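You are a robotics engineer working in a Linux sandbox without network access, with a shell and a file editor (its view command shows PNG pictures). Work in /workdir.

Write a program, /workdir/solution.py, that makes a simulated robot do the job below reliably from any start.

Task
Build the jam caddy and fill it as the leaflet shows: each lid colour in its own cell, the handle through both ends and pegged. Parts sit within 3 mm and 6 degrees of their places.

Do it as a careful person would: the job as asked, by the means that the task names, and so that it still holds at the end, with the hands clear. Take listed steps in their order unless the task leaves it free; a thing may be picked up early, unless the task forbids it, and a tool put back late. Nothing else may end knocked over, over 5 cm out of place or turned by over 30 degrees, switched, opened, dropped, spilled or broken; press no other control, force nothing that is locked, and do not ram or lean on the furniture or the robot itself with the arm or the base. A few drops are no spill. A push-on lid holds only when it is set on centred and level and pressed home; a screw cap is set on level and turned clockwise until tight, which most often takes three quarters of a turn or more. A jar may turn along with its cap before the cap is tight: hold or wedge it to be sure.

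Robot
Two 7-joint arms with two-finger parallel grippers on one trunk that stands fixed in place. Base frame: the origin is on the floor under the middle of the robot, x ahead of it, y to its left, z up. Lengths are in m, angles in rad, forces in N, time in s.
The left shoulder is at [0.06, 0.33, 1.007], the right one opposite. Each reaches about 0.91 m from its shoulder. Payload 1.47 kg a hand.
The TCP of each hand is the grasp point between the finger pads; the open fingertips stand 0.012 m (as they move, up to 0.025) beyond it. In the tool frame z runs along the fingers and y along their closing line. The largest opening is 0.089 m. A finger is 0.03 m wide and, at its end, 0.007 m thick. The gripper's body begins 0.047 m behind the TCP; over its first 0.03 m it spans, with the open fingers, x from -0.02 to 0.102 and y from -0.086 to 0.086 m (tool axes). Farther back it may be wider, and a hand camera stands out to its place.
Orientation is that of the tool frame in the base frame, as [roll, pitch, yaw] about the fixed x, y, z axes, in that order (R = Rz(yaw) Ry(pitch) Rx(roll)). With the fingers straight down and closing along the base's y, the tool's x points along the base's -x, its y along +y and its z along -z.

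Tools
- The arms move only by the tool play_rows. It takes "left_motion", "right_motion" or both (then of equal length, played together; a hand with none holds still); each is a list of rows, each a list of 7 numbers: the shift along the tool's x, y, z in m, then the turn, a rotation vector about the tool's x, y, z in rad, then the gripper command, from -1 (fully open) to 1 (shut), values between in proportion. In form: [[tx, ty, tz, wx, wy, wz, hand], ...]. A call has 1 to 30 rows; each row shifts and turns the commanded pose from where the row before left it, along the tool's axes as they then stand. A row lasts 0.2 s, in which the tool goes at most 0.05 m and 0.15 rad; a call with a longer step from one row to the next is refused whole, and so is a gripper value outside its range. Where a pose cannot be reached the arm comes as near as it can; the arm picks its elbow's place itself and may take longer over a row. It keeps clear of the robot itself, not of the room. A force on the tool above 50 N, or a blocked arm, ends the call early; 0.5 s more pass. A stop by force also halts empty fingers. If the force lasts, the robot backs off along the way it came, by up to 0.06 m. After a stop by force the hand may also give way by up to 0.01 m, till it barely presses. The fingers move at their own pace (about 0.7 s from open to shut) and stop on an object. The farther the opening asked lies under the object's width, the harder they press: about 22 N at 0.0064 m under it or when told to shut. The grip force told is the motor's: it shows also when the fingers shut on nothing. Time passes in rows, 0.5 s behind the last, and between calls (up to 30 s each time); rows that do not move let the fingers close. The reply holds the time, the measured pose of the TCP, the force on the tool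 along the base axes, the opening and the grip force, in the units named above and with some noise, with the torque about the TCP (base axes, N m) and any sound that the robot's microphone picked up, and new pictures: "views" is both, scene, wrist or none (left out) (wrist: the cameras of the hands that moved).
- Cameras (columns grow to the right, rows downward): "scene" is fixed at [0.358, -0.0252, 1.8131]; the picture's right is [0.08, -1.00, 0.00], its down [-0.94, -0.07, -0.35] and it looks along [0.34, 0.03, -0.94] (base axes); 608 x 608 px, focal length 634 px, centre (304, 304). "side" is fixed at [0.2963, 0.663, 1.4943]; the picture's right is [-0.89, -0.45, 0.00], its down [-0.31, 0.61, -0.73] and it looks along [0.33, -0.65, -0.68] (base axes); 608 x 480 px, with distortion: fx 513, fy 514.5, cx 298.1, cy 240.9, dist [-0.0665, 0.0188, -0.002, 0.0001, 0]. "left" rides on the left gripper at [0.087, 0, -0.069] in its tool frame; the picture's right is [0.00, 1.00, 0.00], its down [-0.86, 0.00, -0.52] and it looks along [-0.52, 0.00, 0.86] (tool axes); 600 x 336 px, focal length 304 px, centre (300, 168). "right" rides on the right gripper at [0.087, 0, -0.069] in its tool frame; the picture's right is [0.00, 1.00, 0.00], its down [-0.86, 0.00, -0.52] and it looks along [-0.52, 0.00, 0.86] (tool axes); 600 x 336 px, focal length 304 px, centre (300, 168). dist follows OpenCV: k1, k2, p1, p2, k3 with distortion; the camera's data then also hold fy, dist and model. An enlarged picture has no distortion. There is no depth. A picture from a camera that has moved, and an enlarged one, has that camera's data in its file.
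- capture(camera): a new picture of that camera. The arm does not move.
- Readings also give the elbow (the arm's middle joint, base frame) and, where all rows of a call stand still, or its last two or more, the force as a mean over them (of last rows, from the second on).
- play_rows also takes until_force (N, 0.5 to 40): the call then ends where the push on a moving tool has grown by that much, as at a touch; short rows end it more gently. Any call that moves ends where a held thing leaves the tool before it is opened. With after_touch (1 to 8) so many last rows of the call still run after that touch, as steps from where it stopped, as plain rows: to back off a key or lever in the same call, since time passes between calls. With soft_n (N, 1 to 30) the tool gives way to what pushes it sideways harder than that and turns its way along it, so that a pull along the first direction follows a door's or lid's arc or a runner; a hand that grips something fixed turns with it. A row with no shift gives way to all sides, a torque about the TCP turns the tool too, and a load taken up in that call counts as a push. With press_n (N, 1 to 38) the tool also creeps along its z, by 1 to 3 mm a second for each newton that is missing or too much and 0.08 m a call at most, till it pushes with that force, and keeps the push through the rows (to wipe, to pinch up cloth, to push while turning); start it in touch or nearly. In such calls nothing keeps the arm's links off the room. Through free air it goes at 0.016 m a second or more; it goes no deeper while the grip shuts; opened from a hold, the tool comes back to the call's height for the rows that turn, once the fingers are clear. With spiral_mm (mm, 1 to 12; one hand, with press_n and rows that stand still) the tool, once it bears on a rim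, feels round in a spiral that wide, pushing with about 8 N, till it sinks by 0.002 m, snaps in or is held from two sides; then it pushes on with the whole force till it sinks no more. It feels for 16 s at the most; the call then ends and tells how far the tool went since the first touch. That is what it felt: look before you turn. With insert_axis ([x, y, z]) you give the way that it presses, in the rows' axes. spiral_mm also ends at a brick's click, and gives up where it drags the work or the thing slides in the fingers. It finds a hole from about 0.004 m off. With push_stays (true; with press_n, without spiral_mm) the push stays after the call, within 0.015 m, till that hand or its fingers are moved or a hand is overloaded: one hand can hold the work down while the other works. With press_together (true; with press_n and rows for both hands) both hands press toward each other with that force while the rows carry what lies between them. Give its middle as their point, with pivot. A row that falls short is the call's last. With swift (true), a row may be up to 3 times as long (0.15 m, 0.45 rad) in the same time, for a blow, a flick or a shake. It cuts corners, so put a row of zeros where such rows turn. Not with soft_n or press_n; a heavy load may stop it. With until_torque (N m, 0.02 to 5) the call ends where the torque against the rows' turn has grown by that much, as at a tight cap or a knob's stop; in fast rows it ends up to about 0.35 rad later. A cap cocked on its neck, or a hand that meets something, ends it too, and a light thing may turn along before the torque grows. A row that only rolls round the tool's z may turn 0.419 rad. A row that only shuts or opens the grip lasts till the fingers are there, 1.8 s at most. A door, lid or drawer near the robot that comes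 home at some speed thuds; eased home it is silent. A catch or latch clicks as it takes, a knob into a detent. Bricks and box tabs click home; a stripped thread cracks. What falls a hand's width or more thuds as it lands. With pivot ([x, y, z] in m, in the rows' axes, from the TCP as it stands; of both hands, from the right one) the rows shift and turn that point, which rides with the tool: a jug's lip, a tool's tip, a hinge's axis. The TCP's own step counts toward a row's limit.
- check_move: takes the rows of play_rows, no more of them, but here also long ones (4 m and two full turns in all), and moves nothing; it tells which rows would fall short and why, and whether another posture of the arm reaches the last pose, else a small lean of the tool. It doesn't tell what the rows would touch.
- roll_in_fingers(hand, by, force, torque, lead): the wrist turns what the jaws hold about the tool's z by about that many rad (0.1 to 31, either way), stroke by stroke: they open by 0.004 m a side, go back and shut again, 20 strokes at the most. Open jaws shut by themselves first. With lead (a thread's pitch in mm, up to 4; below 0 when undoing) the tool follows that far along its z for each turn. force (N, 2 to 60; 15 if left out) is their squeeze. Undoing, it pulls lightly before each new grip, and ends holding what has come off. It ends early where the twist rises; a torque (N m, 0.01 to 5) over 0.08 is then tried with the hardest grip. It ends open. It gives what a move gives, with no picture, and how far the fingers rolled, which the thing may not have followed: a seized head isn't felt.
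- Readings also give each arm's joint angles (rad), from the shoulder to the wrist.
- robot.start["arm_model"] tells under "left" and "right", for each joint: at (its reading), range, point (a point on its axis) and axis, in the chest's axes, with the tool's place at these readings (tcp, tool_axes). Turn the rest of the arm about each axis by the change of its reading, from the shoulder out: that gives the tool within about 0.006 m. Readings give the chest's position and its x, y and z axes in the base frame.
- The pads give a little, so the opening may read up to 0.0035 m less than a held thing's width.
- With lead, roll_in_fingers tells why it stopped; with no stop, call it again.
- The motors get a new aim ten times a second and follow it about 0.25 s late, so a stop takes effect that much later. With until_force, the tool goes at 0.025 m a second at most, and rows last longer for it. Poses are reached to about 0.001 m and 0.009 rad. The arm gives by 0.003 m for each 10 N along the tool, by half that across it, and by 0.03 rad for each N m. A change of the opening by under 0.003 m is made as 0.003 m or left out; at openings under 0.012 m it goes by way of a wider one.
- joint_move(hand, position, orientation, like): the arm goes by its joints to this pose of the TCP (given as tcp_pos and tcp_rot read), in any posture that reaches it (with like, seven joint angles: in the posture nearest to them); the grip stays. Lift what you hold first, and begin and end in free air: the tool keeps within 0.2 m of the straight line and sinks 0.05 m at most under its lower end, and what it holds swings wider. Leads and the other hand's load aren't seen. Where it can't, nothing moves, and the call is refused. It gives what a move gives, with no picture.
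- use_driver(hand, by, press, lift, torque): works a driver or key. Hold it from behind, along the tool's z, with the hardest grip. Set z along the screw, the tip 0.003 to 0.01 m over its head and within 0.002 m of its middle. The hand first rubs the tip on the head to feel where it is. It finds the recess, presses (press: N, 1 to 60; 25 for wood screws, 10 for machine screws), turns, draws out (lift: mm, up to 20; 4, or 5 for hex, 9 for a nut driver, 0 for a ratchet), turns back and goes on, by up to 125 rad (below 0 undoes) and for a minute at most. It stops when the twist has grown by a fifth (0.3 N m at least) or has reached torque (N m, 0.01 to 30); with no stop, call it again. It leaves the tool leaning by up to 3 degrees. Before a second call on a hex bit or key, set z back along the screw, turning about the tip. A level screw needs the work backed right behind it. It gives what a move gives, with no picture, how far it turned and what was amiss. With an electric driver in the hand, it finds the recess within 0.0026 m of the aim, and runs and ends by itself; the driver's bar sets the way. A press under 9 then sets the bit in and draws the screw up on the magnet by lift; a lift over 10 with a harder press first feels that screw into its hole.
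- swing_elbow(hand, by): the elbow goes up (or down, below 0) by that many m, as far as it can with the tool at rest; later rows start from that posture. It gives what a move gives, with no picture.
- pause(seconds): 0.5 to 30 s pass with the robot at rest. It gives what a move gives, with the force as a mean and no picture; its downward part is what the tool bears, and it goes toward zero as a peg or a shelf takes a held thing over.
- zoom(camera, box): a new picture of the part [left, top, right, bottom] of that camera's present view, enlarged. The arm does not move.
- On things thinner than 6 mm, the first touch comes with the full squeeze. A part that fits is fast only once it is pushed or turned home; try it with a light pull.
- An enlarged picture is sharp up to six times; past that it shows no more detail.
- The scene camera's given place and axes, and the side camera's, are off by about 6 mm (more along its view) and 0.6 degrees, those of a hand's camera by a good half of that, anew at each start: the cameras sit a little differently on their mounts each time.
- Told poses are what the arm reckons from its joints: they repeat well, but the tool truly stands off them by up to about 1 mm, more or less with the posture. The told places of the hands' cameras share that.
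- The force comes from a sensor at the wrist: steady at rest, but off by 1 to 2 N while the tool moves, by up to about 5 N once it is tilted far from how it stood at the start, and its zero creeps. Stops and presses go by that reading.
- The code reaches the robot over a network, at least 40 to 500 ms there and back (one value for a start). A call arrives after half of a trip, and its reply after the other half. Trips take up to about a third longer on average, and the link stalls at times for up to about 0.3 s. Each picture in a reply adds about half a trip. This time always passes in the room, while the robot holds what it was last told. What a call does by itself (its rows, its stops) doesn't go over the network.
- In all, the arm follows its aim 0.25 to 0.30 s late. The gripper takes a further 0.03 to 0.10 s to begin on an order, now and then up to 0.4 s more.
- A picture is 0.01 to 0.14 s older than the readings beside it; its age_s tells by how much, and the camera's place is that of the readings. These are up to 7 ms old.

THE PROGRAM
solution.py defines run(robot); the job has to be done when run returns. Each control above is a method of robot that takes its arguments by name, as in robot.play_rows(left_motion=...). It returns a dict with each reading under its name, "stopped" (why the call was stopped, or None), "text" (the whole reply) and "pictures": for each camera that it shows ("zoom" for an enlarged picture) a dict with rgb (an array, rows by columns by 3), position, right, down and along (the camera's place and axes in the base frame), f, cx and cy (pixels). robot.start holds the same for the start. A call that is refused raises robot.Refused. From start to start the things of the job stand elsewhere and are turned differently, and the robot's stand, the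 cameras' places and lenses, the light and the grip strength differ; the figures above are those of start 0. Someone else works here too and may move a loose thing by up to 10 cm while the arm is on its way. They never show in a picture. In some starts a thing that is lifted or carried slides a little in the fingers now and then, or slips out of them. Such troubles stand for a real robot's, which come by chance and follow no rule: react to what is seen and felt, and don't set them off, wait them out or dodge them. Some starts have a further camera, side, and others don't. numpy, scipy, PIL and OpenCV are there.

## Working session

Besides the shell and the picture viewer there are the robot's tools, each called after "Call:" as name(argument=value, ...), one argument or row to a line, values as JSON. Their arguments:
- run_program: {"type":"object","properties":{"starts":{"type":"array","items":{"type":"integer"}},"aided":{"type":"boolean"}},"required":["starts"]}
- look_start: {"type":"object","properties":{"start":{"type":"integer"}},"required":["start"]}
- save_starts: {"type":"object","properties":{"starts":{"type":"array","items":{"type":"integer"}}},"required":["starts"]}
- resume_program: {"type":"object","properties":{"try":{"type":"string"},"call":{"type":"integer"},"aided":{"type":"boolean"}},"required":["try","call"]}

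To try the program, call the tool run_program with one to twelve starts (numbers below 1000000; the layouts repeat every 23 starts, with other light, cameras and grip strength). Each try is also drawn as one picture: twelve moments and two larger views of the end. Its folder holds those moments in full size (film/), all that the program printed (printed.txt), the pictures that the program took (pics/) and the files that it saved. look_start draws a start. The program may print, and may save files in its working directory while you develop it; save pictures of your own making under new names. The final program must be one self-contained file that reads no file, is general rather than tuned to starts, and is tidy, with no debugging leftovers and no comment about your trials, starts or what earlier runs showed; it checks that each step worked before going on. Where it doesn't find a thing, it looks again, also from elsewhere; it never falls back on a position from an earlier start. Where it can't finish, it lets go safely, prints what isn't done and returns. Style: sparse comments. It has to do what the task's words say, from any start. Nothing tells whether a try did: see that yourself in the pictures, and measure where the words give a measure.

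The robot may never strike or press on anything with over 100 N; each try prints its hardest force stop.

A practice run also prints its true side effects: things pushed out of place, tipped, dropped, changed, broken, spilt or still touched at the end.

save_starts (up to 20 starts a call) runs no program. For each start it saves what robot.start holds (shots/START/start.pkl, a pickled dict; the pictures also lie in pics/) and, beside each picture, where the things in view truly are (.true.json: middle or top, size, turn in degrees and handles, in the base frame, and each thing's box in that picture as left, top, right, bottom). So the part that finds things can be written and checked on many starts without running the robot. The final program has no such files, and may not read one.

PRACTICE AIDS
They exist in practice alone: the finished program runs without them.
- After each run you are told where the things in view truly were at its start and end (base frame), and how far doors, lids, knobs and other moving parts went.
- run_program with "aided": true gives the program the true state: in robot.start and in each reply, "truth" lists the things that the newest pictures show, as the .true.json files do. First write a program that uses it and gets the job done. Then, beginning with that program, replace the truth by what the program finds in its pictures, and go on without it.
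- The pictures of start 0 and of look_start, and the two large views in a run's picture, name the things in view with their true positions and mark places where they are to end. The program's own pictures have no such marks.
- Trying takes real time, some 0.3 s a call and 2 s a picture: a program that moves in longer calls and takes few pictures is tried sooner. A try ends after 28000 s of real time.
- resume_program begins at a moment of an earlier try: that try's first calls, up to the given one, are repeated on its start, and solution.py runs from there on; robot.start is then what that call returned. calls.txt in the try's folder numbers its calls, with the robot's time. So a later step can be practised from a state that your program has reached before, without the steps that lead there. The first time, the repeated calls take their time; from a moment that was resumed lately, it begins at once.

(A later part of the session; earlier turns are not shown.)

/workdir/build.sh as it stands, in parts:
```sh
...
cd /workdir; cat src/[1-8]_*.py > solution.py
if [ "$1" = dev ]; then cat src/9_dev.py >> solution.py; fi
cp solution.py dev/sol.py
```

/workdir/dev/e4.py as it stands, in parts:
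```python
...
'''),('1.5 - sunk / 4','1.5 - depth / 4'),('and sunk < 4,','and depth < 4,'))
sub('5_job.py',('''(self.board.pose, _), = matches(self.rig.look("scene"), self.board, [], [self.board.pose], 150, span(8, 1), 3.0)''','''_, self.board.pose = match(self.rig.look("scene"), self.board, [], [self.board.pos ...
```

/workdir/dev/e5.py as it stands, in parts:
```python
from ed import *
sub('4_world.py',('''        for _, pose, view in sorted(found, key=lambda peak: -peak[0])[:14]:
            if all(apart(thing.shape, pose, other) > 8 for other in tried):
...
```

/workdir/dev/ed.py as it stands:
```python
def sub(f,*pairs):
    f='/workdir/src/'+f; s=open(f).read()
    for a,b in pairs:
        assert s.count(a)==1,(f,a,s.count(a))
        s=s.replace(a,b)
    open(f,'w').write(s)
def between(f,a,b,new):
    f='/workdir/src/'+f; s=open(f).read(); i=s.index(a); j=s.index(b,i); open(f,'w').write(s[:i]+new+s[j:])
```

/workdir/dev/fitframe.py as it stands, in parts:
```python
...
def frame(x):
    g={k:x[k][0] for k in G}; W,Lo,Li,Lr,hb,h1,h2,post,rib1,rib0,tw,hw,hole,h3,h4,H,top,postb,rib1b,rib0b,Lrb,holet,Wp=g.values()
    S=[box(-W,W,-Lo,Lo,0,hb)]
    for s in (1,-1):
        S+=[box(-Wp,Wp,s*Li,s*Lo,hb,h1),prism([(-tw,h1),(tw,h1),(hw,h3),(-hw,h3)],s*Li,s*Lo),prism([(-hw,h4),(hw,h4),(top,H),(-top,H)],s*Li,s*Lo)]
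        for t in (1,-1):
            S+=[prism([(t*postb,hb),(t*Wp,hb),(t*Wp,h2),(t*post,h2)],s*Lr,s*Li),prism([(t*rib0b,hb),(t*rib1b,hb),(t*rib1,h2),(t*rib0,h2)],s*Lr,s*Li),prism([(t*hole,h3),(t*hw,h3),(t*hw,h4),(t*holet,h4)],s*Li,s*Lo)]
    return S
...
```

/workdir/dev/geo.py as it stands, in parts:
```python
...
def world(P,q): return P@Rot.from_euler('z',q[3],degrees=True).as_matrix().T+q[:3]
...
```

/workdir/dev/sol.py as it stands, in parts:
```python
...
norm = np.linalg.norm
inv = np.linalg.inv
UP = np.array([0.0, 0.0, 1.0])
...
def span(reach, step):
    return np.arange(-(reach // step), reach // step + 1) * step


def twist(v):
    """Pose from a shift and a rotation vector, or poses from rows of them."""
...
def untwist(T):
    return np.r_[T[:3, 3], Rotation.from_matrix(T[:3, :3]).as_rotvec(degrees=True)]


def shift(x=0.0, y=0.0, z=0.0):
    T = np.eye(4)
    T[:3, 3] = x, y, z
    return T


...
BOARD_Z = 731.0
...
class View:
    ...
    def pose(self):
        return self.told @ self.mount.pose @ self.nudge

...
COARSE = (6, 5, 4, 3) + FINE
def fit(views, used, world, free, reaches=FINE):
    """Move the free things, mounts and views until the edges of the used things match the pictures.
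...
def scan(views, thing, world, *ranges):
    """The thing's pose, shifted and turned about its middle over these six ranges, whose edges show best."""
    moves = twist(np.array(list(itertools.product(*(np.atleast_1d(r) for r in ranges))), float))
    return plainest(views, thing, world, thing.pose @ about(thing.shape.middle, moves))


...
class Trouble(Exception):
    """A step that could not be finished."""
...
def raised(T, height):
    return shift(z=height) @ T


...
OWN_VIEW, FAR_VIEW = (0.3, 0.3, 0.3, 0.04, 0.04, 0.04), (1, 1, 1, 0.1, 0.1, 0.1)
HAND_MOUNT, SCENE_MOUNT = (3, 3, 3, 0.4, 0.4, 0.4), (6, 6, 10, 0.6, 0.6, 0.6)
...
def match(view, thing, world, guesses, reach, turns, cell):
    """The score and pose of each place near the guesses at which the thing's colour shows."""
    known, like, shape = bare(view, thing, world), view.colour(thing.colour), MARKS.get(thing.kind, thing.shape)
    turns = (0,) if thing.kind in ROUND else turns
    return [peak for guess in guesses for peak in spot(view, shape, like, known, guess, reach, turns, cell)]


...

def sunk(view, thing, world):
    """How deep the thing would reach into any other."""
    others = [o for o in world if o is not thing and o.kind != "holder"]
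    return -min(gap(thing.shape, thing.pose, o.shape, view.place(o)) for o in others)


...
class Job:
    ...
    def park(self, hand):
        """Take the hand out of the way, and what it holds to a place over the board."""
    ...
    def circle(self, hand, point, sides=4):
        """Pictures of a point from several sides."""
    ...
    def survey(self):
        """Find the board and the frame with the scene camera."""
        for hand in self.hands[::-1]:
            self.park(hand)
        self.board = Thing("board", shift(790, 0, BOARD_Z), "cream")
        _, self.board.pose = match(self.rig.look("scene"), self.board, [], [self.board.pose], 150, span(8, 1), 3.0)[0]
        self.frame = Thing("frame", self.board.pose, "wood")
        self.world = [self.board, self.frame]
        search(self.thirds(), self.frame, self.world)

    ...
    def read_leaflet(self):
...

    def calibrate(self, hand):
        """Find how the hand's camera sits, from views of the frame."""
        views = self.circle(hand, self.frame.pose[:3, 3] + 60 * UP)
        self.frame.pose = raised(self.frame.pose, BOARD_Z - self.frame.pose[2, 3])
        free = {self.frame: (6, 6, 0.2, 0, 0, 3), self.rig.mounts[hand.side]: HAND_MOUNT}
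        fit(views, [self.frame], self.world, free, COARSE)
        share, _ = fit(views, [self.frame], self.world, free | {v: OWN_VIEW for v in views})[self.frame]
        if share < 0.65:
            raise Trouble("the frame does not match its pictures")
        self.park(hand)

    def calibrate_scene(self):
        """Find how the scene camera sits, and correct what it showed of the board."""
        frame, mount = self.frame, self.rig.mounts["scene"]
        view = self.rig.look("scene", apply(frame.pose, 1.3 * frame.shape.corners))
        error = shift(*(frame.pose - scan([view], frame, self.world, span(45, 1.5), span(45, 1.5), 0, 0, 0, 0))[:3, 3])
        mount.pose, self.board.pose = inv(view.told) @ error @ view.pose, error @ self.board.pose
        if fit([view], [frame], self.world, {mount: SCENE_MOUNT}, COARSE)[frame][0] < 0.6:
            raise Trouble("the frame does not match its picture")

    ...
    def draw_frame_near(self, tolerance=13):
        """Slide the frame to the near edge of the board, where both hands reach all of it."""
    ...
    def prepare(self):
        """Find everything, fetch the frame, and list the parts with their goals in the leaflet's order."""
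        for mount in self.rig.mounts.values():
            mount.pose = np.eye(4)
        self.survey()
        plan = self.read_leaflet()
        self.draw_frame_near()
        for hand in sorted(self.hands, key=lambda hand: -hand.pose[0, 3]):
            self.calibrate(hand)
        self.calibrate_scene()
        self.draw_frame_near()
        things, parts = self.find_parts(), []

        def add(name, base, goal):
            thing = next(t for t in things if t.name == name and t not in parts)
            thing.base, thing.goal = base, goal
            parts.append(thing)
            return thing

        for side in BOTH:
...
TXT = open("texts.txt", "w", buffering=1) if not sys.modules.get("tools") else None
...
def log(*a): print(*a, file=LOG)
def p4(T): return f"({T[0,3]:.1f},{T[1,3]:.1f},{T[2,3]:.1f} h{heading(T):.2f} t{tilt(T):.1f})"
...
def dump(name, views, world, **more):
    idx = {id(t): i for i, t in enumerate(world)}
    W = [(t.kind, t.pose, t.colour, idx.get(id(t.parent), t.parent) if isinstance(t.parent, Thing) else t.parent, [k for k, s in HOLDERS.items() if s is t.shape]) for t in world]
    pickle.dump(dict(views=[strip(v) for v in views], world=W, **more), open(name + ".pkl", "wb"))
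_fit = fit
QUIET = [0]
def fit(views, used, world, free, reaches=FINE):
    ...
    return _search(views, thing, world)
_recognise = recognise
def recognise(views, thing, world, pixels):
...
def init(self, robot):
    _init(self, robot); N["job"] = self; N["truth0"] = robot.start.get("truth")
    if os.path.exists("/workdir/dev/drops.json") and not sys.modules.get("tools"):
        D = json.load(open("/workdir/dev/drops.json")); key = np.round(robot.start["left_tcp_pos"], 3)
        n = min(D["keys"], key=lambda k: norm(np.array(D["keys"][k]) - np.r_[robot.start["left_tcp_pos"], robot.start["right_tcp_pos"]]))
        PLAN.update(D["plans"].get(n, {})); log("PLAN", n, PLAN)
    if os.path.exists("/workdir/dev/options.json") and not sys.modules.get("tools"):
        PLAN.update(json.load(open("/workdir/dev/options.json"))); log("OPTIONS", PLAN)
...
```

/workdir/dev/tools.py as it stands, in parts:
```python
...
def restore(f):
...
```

```bash
cd /workdir && python - <<'E'
import sys; sys.path.insert(0,'/workdir/dev')
from ed import *
sub('4_world.py',('''def sunk(view''','''def register(views, frame, world):
    """Fit the mount of a hand's camera and the frame to that camera's pictures. Tells whether they match."""
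    mount, start, results = views[0].mount, raised(frame.pose, BOARD_Z - frame.pose[2, 3]), []
    free = {frame: (6, 6, 0.2, 0, 0, 3), mount: HAND_MOUNT}
    for depth in span(14, 7):
        mount.pose, frame.pose = shift(z=depth), start
        frame.pose = scan(views[:1], frame, world, span(40, 2), span(40, 2), 0, 0, 0, span(3, 1.5))
        for count in range(len(views)):
            share, _ = fit(views[:count + 1], [frame], world, free, (10, 8) * (count > 0) + COARSE)[frame]
        results.append((share, mount.pose, frame.pose))
    _, mount.pose, frame.pose = max(results, key=lambda result: result[0])
    return fit(views, [frame], world, free | {view: OWN_VIEW for view in views})[frame][0] > 0.65


def sunk(view'''))
between('5_job.py','    def calibrate(self','    def calibrate_scene','''    def calibrate(self, hand, sides):
        """Find how the hand's camera sits, from views of the frame."""
        views = self.circle(hand, self.frame.pose[:3, 3] + 60 * UP, sides)
        self.park(hand)
        if not (views and register(views, self.frame, self.world)):
            raise Trouble("the frame does not match its pictures")

''')
sub('5_job.py',('''        for mount in self.rig.mounts.values():
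            mount.pose = np.eye(4)
        self.survey()
        plan = self.read_leaflet()
        self.draw_frame_near()
        for hand in sorted(self.hands, key=lambda hand: -hand.pose[0, 3]):
            self.calibrate(hand)
''','''        self.survey()
        plan = self.read_leaflet()
        for hand in self.hands:
            self.calibrate(hand, 1)
        self.draw_frame_near()
        for hand in sorted(self.hands, key=lambda hand: -hand.pose[0, 3]):
            self.calibrate(hand, 4)
'''),
('''        for hand in self.hands[::-1]:
            self.park(hand)
        self.board =''','''        for hand in self.hands[::-1]:
            self.park(hand)
        self.rig.mounts["scene"].pose = np.eye(4)
        self.board ='''))
sub('9_dev.py',('''_recognise = recognise''','''_register = register
def register(views, frame, world):
    if TXT: dump(f"register{views[0].id:03d}", views, world, used=[world.index(frame)])
    QUIET[0] += 1
    try: ok = _register(views, frame, world); r = _fit(views, [frame], world, {}, (0.6,))[frame]
    finally: QUIET[0] -= 1
    if TXT: log(f" register {ok} {r[0]:.2f}/{r[1]:.0f} mount {untwist(views[0].mount.pose)} frame {p4(frame.pose)}")
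    return ok
_recognise = recognise'''))
E
./build.sh dev; cd dev; cat > t62.py <<'E'
from tools import *
import sol,glob,time; sol.QUIET[0]=1
rng=np.random.default_rng(int(sys.argv[1])); out=[]
files=sorted(glob.glob('/workdir/runs/02[01]_*/fit001.pkl')+glob.glob('/workdir/runs/02[01]_*/fit003.pkl'))[int(sys.argv[1])::2]
for f in files:
    V,U,W,free,re=restore(f); fr=U[0]
    if len(V)<3 or V[0].camera=='scene' or V[1].camera!=V[0].camera: continue
    start=fr.pose; t=time.time(); ok0=register(V,fr,W); t=time.time()-t; M=V[0].mount.pose; F=fr.pose; s0=fit(V,[fr],W,{},(0.6,))[fr][0]
    res=[]
    for n in (4,1):
        e=rng.choice([-1,1],6)*np.array([6,6,14,.8,.8,.8])*rng.uniform(.6,1,6); told=[v.told for v in V]
        for v in V: v.told=v.told@M@inv(twist(e)); v.nudge=np.eye(4)
        fr.pose=shift(*rng.uniform(-22,22,2))@start; ok=register(V[:n],fr,W); d=untwist(inv(twist(e))@V[0].mount.pose)
        res.append(f"n{n} {int(ok)} dM {norm(d[:2]):.1f},{d[2]:.1f} dF {norm((fr.pose-F)[:3,3]):.1f}")
        for v,T in zip(V,told): v.told=T
    print(f[-18:-4],int(ok0),f"{s0:.2f} z{M[2,3]:.1f} {t:.0f}s |",' | '.join(res),flush=True)
E
(python t62.py 0 > /tmp/o0 2>&1 &) ; timeout 560 python t62.py 1 > /tmp/o1 2>&1; sleep 5; cat /tmp/o0 /tmp/o1
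```

```text
start55/fit001 1 0.95 z-3.7 9s | n4 1 dM 0.0,-0.0 dF 0.0 | n1 1 dM 7.0,-0.6 dF 6.6
start56/fit001 0 0.37 z4.0 8s | n4 0 dM 11.6,0.1 dF 9.7 | n1 1 dM 6.2,0.4 dF 5.5
start57/fit001 1 0.95 z5.1 8s | n4 1 dM 0.0,-0.0 dF 0.0 | n1 1 dM 5.8,-0.7 dF 6.5
start58/fit001 1 0.92 z-6.9 10s | n4 1 dM 0.0,-0.0 dF 0.0 | n1 1 dM 6.9,1.1 dF 8.0
start59/fit001 1 0.92 z-3.0 8s | n4 1 dM 0.0,0.0 dF 0.0 | n1 1 dM 9.1,1.3 dF 9.8
start60/fit001 1 0.94 z-2.5 8s | n4 1 dM 0.0,0.0 dF 0.0 | n1 1 dM 6.4,-1.4 dF 6.2
start61/fit001 1 0.92 z-3.1 10s | n4 1 dM 0.0,-0.0 dF 0.0 | n1 1 dM 5.0,-2.6 dF 5.0
start62/fit001 1 0.90 z-4.0 8s | n4 1 dM 0.0,-0.0 dF 0.0 | n1 1 dM 6.6,-1.3 dF 6.5
start63/fit001 1 0.92 z-4.0 9s | n4 1 dM 0.0,0.0 dF 0.0 | n1 1 dM 6.1,0.5 dF 7.1
start69/fit001 1 0.96 z-0.5 9s | n4 1 dM 0.1,-0.2 dF 0.2 | n1 1 dM 7.6,-0.3 dF 7.8
start70/fit001 1 0.95 z0.2 8s | n4 1 dM 0.0,-0.0 dF 0.0 | n1 1 dM 6.8,-1.7 dF 6.3
start71/fit001 1 0.95 z2.1 8s | n4 1 dM 0.0,-0.0 dF 0.0 | n1 1 dM 8.3,1.6 dF 8.4
start73/fit001 1 0.90 z3.2 12s | n4 1 dM 0.0,-0.0 dF 0.0 | n1 1 dM 8.8,0.6 dF 9.8
start74/fit001 1 0.93 z3.8 9s | n4 1 dM 0.0,0.0 dF 0.0 | n1 1 dM 9.2,0.7 dF 8.9
start75/fit001 1 0.96 z-7.9 8s | n4 1 dM 0.0,-0.0 dF 0.0 | n1 1 dM 6.1,0.4 dF 5.4
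start76/fit001 1 0.93 z1.2 8s | n4 1 dM 0.0,0.0 dF 0.0 | n1 1 dM 6.5,1.0 dF 6.8
start77/fit001 1 0.94 z-5.7 9s | n4 1 dM 0.0,-0.0 dF 0.0 | n1 1 dM 6.7,-1.0 dF 6.3
start78/fit001 1 0.92 z1.7 8s | n4 1 dM 0.0,0.0 dF 0.0 | n1 1 dM 8.5,1.4 dF 9.5
start79/fit001 1 0.95 z-2.0 8s | n4 1 dM 0.0,-0.0 dF 0.0 | n1 1 dM 7.8,0.5 dF 7.5
start80/fit001 1 0.89 z0.4 8s | n4 1 dM 0.0,0.0 dF 0.0 | n1 1 dM 8.8,1.3 dF 9.3
start55/fit003 1 0.94 z-2.7 10s | n4 1 dM 0.0,-0.0 dF 0.0 | n1 1 dM 5.9,1.9 dF 6.7
start56/fit003 1 0.96 z2.3 9s | n4 1 dM 0.0,0.0 dF 0.0 | n1 1 dM 8.7,2.3 dF 8.6
start57/fit003 1 0.95 z-8.6 9s | n4 1 dM 0.0,-0.0 dF 0.0 | n1 1 dM 7.7,-0.5 dF 6.8
start58/fit003 1 0.83 z-6.1 8s | n4 1 dM 0.0,-0.0 dF 0.0 | n1 1 dM 6.4,0.3 dF 6.1
start59/fit003 1 0.92 z-5.0 9s | n4 1 dM 0.1,-0.2 dF 0.2 | n1 1 dM 6.9,1.1 dF 8.0
start60/fit003 1 0.95 z8.1 9s | n4 1 dM 0.0,-0.0 dF 0.0 | n1 1 dM 5.3,2.3 dF 6.0
start61/fit003 1 0.93 z1.5 9s | n4 1 dM 0.0,-0.0 dF 0.0 | n1 1 dM 8.6,-0.9 dF 8.1
start62/fit003 1 0.94 z-5.2 8s | n4 1 dM 0.0,-0.0 dF 0.0 | n1 1 dM 6.2,-1.9 dF 7.2
start63/fit003 1 0.93 z1.4 8s | n4 1 dM 0.0,0.0 dF 0.0 | n1 1 dM 8.1,0.4 dF 7.7
start69/fit003 1 0.89 z0.0 8s | n4 1 dM 0.0,0.0 dF 0.0 | n1 1 dM 7.2,0.7 dF 7.6
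start70/fit003 1 0.95 z-8.1 8s | n4 1 dM 0.0,0.0 dF 0.0 | n1 1 dM 8.5,1.4 dF 9.6
start71/fit003 1 0.94 z-11.9 8s | n4 1 dM 0.0,-0.0 dF 0.0 | n1 1 dM 7.0,2.5 dF 7.0
start73/fit003 1 0.88 z6.0 8s | n4 1 dM 0.0,-0.0 dF 0.0 | n1 1 dM 4.7,-0.8 dF 5.1
start74/fit003 1 0.88 z-0.4 11s | n4 1 dM 0.0,0.0 dF 0.0 | n1 1 dM 7.3,1.0 dF 7.0
start75/fit003 1 0.90 z1.7 8s | n4 1 dM 0.0,0.0 dF 0.0 | n1 1 dM 6.2,0.2 dF 6.0
start76/fit003 1 0.95 z-0.6 11s | n4 1 dM 0.0,-0.0 dF 0.0 | n1 1 dM 6.5,0.8 dF 7.3
start77/fit003 1 0.94 z-0.6 8s | n4 1 dM 0.0,-0.0 dF 0.0 | n1 1 dM 5.7,1.7 dF 5.7
start78/fit003 1 0.95 z11.2 9s | n4 1 dM 0.1,-0.2 dF 0.2 | n1 1 dM 4.7,0.5 dF 4.8
start79/fit003 1 0.91 z3.5 12s | n4 1 dM 0.0,0.0 dF 0.0 | n1 1 dM 9.0,2.0 dF 9.2
start80/fit003 1 0.87 z-0.7 8s | n4 1 dM 0.0,-0.1 dF 0.1 | n1 1 dM 7.0,-0.0 dF 6.5
start81/fit003 1 0.94 z3.2 8s | n4 1 dM 0.0,-0.0 dF 0.0 | n1 1 dM 7.8,1.9 dF 8.2
```

```bash
cd /workdir && f=runs/021_start78/log.txt; n=$(grep -n "has met" $f | head -1 | cut -d: -f1); sed -n "$((n-34)),$((n+1))p" $f | cut -c1-160
```

```text
  #152 play_ l (670.2,117.3,913.2 h101.95 t149.9) w20.1 F[ 0.7  0.4 -0.3] sp122 j7 -1.4 ey339 10  
  #153 play_ l (399.7,150.6,908.6 h90.10 t180.0) w20.1 F[ 0.5  0.  -0.1] sp307 j7 -1.2 ey303   
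  #154 joint l (400.0,149.8,849.5 h90.10 t179.7) w20.1 F[ 0.3 -0.6 -0.1] sp326 j7 -1.1 ey318   
  #155 play_ l (399.9,149.7,849.6 h90.10 t179.8) w88.4 F[ 0.1  -0.24 -0.13] sp326 j7 -1.1 ey319   
  #156 play_ r (606.7,-296.9,982.7 h83.50 t156.5) w88.4 F[ 0.27  0.51 -0.24] sp148 j7 1.4 ey-326   
  #157 play_ r (606.7,-296.9,982.7 h83.50 t156.5) w88.4 F[ 0.28  0.51 -0.24] sp148 j7 1.4 ey-326 10  
  #158 play_ r (399.7,-150.7,907.3 h-89.93 t179.8) w88.4 F[ 0.5  0.5 -0.1] sp308 j7 -1.1 ey-332   
  #159 play_ r (399.8,-150.9,907.3 h-90.10 t179.8) w88.4 F[0.55 0.43 0.01] sp308 j7 -1.1 ey-332   
  #160 joint r (400.0,-149.7,849.3 h-90.10 t179.8) w88.4 F[0.3 0.5 0. ] sp327 j7 -1.1 ey-317   
  #161 play_ r (400.0,-149.8,849.8 h-90.10 t179.8) w88.4 F[0.54 0.46 0.2 ] sp328 j7 -1.1 ey-317   
check_frame  [call 161, 549s]
set_in peg [call 162, 550s]
locate peg [call 162, 550s]
  #166 play_ l (679.0,164.1,913.7 h89.73 t137.9) w88.4 F[ 0.8  0.5 -0.4] sp99 j7 -1.9 ey310   
  #168 play_ l (684.5,62.1,908.9 h100.02 t179.6) w88.4 F[ 0.4 -0.3 -0.4] sp29 j7 -1.1 ey203   
  #170 play_ l (659.9,94.7,911.7 h-180.00 t159.7) w88.4 F[ 0.6 -0.4 -0.9] sp143 j7 0.2 ey187   
  #172 play_ l (681.1,103.4,910.5 h-105.09 t170.2) w88.4 F[ 0.5 -0.6 -0.6] sp41 j7 1.4 ey157   
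  #174 play_ l (400.6,150.5,906.5 h89.93 t179.8) w88.4 F[-0.3 -0.1 -0.6] sp308 j7 -0.9 ey388   
  #175 swing l (400.9,150.8,906.7 h89.99 t179.8) w88.4 F[ 0.6 -0.2 -0.6] sp308 j7 -1.0 ey363   
  #176 joint l (399.9,149.6,850.3 h89.99 t179.9) w88.4 F[ 0.4 -0.6 -0.3] sp327 j7 -1.1 ey320   
  truth [([0.625, 0.041, 0.844], -106.0, 0, [0.824, 0.864]), ([0.676, 0.092, 0.752], -98.0, 0, [0.732, 0.772])]
 carve61 peg scene 189px -> True middle [675.  92. 751.] h-150 t1
   found  peg (675.0,92.3,731.0 h-149.80 t0.5)
choose peg [call 176, 599s]
   -> left 14.0 (669.1,115.3,784.2 h105.20 t149.7) held [  -6.35   -0.     57.9  -110.4   110.4   -29.58]
  #177 play_ r (584.6,-279.8,973.2 h103.61 t158.8) w88.4 F[ 0.4  0.3 -0.6] sp139 j7 1.1 ey-321   
  #178 play_ r (607.2,-295.6,981.9 h83.74 t156.0) w88.4 F[ 0.5  0.6 -0.2] sp148 j7 1.3 ey-325   
  #179 play_ l (669.4,115.4,858.5 h105.21 t150.0) w88.4 F[ 0.3  0.1 -0.5] sp135 j7 -1.6 ey278   
 sight62 peg r30 True 0.96 0.98 (675.1,92.4,731.0 h-149.80 t0.5) moved 0.2
  #181 play_ l (669.2,115.3,858.8 h105.10 t150.0) w29.7 F[ 0.36  0.05 -0.48] sp135 j7 -1.6 ey278   
  #182 play_ l (670.3,114.9,820.4 h105.10 t150.0) w29.7 F[ 0.9  0.  -0.4] sp136 j7 -1.6 ey276   
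 sight63 peg r0 True 0.96 0.98 (675.2,92.7,731.0 h-149.80 t0.5) moved 0.3
  #184 play_ l (669.2,116.3,784.5 h105.10 t150.0) w29.7 F[0.5 0.  0. ] sp137 j7 -1.7 ey276 6  
  #185 play_ l (670.3,117.4,788.4 h105.21 t149.9) w0.0 F[-0.06  0.67  1.44] sp136 j7 -1.7 ey276  stopped in row 1 (left hand): the force on the tool passed its 
TROUBLE the left arm has met something
clear_hands  [call 185, 640s]
```

```bash
cd /workdir; f=runs/021_start78/log.txt; n=$(grep -n "has slipped" $f | head -1 | cut -d: -f1); sed -n "$((n-13)),$((n))p" $f | cut -c1-170; grep -A22 "^#185" runs/021_start78/texts.txt | grep -i "stop\|force\|width\|torque" | cut -c1-330 | head -8;  n=$(grep -n "has met" $f | head -1 | cut -d: -f1); tail -n +$n $f | grep -v "^  #\|truth" | head -34 | cut -c1-130
```

```text
   =>  peg (0.2,102.3,-6.5 h-0.00 t0.1) misfit 0.7
set_in peg [call 141, 485s]
choose peg [call 141, 485s]
   -> left 14.0 (671.5,117.3,785.3 h102.00 t150.0) held [  -6.35   -0.     57.9  -110.4   110.4   -29.58]
  #142 play_ r (607.1,-296.5,982.8 h83.50 t156.5) w88.4 F[0.2 0.4 0.3] sp148 j7 1.4 ey-326   
  #143 play_ l (672.2,116.8,861.2 h101.95 t150.1) w88.8 F[0.7 0.5 0.3] sp127 j7 -1.4 ey338   
 sight52 peg r30 True 0.96 0.99 (675.0,93.7,732.0 h-3.00 t0.0) moved 1.5
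  #145 play_ l (671.7,117.2,860.1 h101.95 t150.1) w30.4 F[ 0.15  0.37 -0.15] sp128 j7 -1.4 ey338   
  #146 play_ l (670.5,116.8,819.6 h101.95 t150.1) w30.4 F[ 0.6  0.1 -0.2] sp131 j7 -1.4 ey340   
 sight53 peg r0 True 0.96 0.99 (675.6,93.7,731.9 h-3.00 t0.0) moved 0.6
  #148 play_ l (669.9,116.9,784.3 h101.95 t150.1) w30.4 F[ 0.8  0.6 -0.3] sp132 j7 -1.5 ey340 6  
  #149 play_ l (669.6,116.8,784.1 h101.89 t150.1) w13.5 F[ 0.44  0.4  -0.16] sp131 j7 -1.5 ey340   
  #150 play_ l (670.0,117.2,794.7 h101.95 t149.9) w0.0 F[ 0.5  0.1 -0.2] sp133 j7 -1.5 ey341 12 stopped in row 2 (left hand): the held thing left the tool; the commanded 
TROUBLE the peg has slipped from the fingers
#185 ["left joints allow a turn about the tool's z of", 'left_mean force', 'right_mean force', 'stopped in row 1 (left hand)', 'stops so far'] clock: 308.3
left_ft_force: [0.1, 1.2, 2.2]
left_mean force: [-0.06, 0.67, 1.44]
left_wrist_torque: [-0.07, 0.02, -0.03]
left_width: 0.0
left_grip_force: 22.0
right_ft_force: [0.6, 0.3, -0.2]
right_mean force: [0.43, 0.35, -0.12]
TROUBLE the left arm has met something
clear_hands  [call 185, 640s]
check_frame  [call 196, 675s]
set_in peg [call 197, 676s]
choose peg [call 197, 676s]
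   -> left 14.0 (669.3,115.6,784.2 h105.20 t149.7) held [  -6.35   -0.     57.9  -110.4   110.4   -29.58]
 sight65 peg r30 True 0.96 0.99 (674.7,92.7,731.0 h-149.80 t0.5) moved 0.5
 sight66 peg r0 True 0.96 0.98 (675.1,92.9,731.0 h-149.80 t0.5) moved 0.5
seat left peg [call 208, 715s]
 settle peg 0.85 0.97 d[-0.04  1.3   3.89  1.89 -0.02  0.  ]
 fit14 frame 0.94/1602.0 d[-0.05 -0.55  0.1   0.   -0.   -0.02] handle 0.96/512.5455844122715 d[ 0.12  0.08 -0.01 -0.17  0.07  0.0
line_up left peg [call 214, 735s]
 settle peg 0.78 0.97 d[-0.13 -0.92  2.2  -0.71 -0.15  0.  ]
 fit15 frame 0.95/1507.0 d[-0.06 -0.67  0.23  0.   -0.   -0.07] handle 0.95/408.5455844122715 d[ 0.16 -0.06  0.1  -0.07  0.09  0.1
   lined [ 0.6  -0.24  1.49 -0.31 -0.12 -0.14]
ease left [call 218, 745s]
   eased True
centre_handle left handle [call 237, 813s]
release left handle [call 238, 815s]
 settle handle 0.79 0.83 d[-0.46  3.61 -0.45  0.28 -0.1   0.19]
 settle peg 0.85 0.99 d[-4.24 -0.15 14.28 -0.03 -0.09 -0.01]
 fit16 frame 0.96/1597.0 d[-0.02 -0.67  0.15  0.   -0.    0.07] handle 0.95/518.2426406871193 d[ 0.16  0.48  0.17 -0.15  0.03 -0.0
TROUBLE the peg does not sit in its place
clear_hands  [call 244, 827s]
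check_frame  [call 255, 859s]
set_in peg [call 256, 861s]
thread handle [call 256, 861s]
take_end handle [call 256, 861s]
 settle frame 0.85 0.79 d[-1.9  -4.01  0.11 -0.   -0.   -0.41]
 settle handle 0.93 0.87 d[-0.78 -0.44 -1.2  -0.73  0.13 -0.69]
 fit17 frame 0.95/1337.0 d[ 0.45 -0.24  0.1  -0.   -0.   -0.09] handle 0.96/422.8941125496954 d[ 0.18 -0.4   0.9   0.24 -0.01 -0.0
 settle frame 0.81 0.80 d[-0.81 -2.96 -0.07 -0.   -0.    0.08]
 settle handle 0.86 0.88 d[-0.56  0.8  -0.5  -0.3  -0.05  0.06]
 fit18 frame 0.95/1237.5 d[ 0.57 -0.35  0.1  -0.   -0.   -0.14] handle 0.96/419.3941125496954 d[ 0.38 -0.55  0.78  0.33  0.04  0.0
```

```bash
cd /workdir && grep -h -B14 "TROUBLE the fingers do not get hold of the peg" runs/020_start55/log.txt runs/021_start81/log.txt | cut -c1-150 | grep -v "^--"; for s in runs/020_* runs/021_*; do grep -A9 "^choose peg" $s/log.txt | grep -o "\-> left.*t1[5-7].\..\| w1[0-9]\.[0-9] F.*\] \| w0\.[0-9] F.*\] " | tr -s ' \n' ' ' | sed 's/-> left 14.0 ([^h]*//g' | cut -c1-200; echo; done | grep . | head -22
```

```text
  #538 play_ l (674.9,112.4,791.6 h103.07 t149.8) w0.0 F[-0.39  0.53  3.66] sp130 j7 -1.5 ey336   
  #539 play_ l (674.7,112.4,791.7 h103.19 t149.7) w29.9 F[ 0.27 -0.71 -0.05] sp130 j7 -1.5 ey336   
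  #540 play_ l (673.2,111.6,836.5 h103.16 t149.7) w29.9 F[ 0.3 -0.8 -0.7] sp131 j7 -1.4 ey336   
choose peg [call 540, 1728s]
   -> left 14.0 (672.9,110.9,787.3 h103.00 t150.0) held [ -11.68   -0.     57.13 -110.4   110.4   -29.58]
  #541 play_ l (673.1,110.4,861.8 h103.04 t149.7) w29.9 F[ 0.3 -0.4 -0.6] sp128 j7 -1.4 ey336   
 sight190 peg r30 True 0.96 0.98 (676.7,93.2,731.9 h-2.00 t0.0) moved 0.5
  #543 play_ l (673.0,110.6,861.6 h103.15 t149.8) w29.9 F[ 0.34 -0.69 -0.24] sp128 j7 -1.4 ey336   
  #544 play_ l (672.4,111.5,823.0 h103.15 t149.8) w29.9 F[ 0.7 -0.6 -0.1] sp131 j7 -1.4 ey337   
 sight191 peg r0 True 0.88 0.98 (676.5,93.4,731.9 h-2.00 t0.0) moved 0.3
  #546 play_ l (673.1,111.4,788.1 h103.15 t149.8) w29.9 F[ 0.4 -0.8 -0.1] sp130 j7 -1.5 ey338 6  
  #547 play_ l (674.2,112.6,791.3 h103.16 t149.7) w0.0 F[-1.03  0.75  3.42] sp131 j7 -1.5 ey338   
  #548 play_ l (674.0,112.7,791.4 h103.16 t149.7) w29.9 F[ 0.08 -0.73  0.1 ] sp130 j7 -1.5 ey338   
  #549 play_ l (672.2,111.2,838.0 h103.15 t149.8) w29.9 F[ 0.5 -0.8 -0.7] sp131 j7 -1.4 ey337   
TROUBLE the fingers do not get hold of the peg
  #146 play_ l (658.5,162.0,788.0 h103.84 t149.6) w0.0 F[0.6  0.79 3.1 ] sp154 j7 -1.6 ey349   
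  #147 play_ l (658.4,162.1,788.1 h103.84 t149.6) w30.0 F[ 1.46 -0.5   0.64] sp154 j7 -1.6 ey349   
  #148 play_ l (657.2,160.6,834.9 h103.96 t150.1) w30.0 F[ 1.  -0.2 -0.2] sp154 j7 -1.5 ey345   
choose peg [call 148, 625s]
   -> left 14.0 (656.8,159.5,785.2 h103.78 t150.0) held [  -6.35   -0.     57.9  -110.4   110.4   -29.58]
  #149 play_ l (656.5,160.2,860.6 h103.89 t150.0) w30.0 F[ 1.5 -0.5  0.2] sp152 j7 -1.5 ey345   
 sight53 peg r30 True 0.96 0.97 (662.6,136.9,731.9 h-1.22 t0.0) moved 0.3
  #151 play_ l (656.9,160.6,859.9 h103.89 t150.0) w30.0 F[ 1.18 -0.46  0.17] sp151 j7 -1.5 ey345   
  #152 play_ l (658.1,159.8,820.1 h103.89 t150.0) w30.0 F[ 1.5 -0.5  0. ] sp153 j7 -1.6 ey347   
 sight54 peg r0 True 0.96 0.98 (662.4,137.2,731.9 h-1.22 t0.0) moved 0.3
  #154 play_ l (657.9,159.8,784.8 h103.89 t150.0) w30.0 F[ 1.1 -0.6  0. ] sp153 j7 -1.6 ey349 6  
  #155 play_ l (658.9,160.6,788.8 h103.93 t149.8) w0.0 F[0.29 0.83 4.16] sp153 j7 -1.6 ey349   
  #156 play_ l (658.9,160.5,788.1 h103.81 t149.8) w30.0 F[ 1.65 -0.12  0.78] sp153 j7 -1.6 ey350   
  #157 play_ l (657.0,159.7,834.4 h103.81 t149.8) w30.0 F[1.2 0.  0.2] sp154 j7 -1.5 ey347   
TROUBLE the fingers do not get hold of the peg
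h88.00 t160.0 h103.00 t150.0 w0.0 F[-1.21 0.91 3.7 ] h103.00 t150.0 w0.0 F[-0.39 0.53 3.66] h103.00 t150.0 w0.0 F[-1.03 0.75 3.42] 
h92.00 t160.0 h107.00 t160.0 w13.9 F[-0.02 0.27 0.42] 
h88.00 t160.0 h118.00 t160.0 w13.9 F[ 0.34 0.42 -0.12] 
h89.00 t160.0 h119.00 t160.0 w13.5 F[ 0.74 -0.07 -0.76] 
h91.00 t160.0 h121.00 t160.0 w13.7 F[-0.05 -0.72 0.11] 
h93.32 t160.0 h107.87 t160.0 w13.6 F[0.59 0.06 1.23] 
h89.00 t160.0 h119.00 t160.0 w13.7 F[ 0.6 0.68 -0.78] w0.0 F[-0.12 0.01 0.01] w0.0 F[-0.21 0.1 0.09] 
h90.00 t160.0 h120.09 t160.0 w14.0 F[ 0.44 -0.46 -0.66] 
h88.82 t160.0 h103.99 t160.0 w13.7 F[-0.01 -1.61 -0.34] 
h90.00 t160.0 h120.00 t160.0 w13.6 F[-0.16 -0.25 0.47] 
h93.00 t160.0 h108.00 t160.0 w14.0 F[ 0.14 -0.36 -0.81] 
h92.00 t160.0 h106.91 t160.0 w13.9 F[ 0.26 0.59 -0.24] 
h104.37 t160.0 h119.40 t160.0 w13.6 F[0.19 0.01 0.31] h89.06 t159.9 
h104.00 t160.0 h104.00 t150.0 w0.0 F[-1.16 1.33 4.86] h104.00 t150.0 w0.0 F[-0.78 0.81 4.37] h104.00 t150.0 w13.6 F[ 0.09 -0.2 0.18] w13.6 F[ 0.1 -0.1 0.1] h90.45 t159.9 -> left 6.0 (593.6,65.3,903.9 
h105.00 t160.0 h120.00 t160.0 w13.7 F[0.11 0.1 0.65] h89.60 t160.3 
h103.00 t160.0 h117.90 t160.0 w13.5 F[-0.25 -0.64 0.25] h89.85 t159.9 
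h101.00 t160.0 h116.00 t160.0 w13.6 F[0.33 0.17 0.44] h90.16 t160.1 
h102.00 t160.0 h102.00 t150.0 w13.5 F[ 0.44 0.4 -0.16] 
h92.00 t160.0 h107.00 t160.0 w13.6 F[ 0.15 0.27 -0.02] h90.07 t160.0 
h103.00 t160.0 h118.00 t160.0 w13.4 F[-0.19 -0.05 0.02] h89.95 t161.0 
h104.00 t160.0 h103.78 t150.0 w0.0 F[0.83 0.84 3.08] h103.78 t150.0 w0.0 F[0.6 0.79 3.1 ] h103.78 t150.0 w0.0 F[0.29 0.83 4.16] h89.42 t160.3 
```

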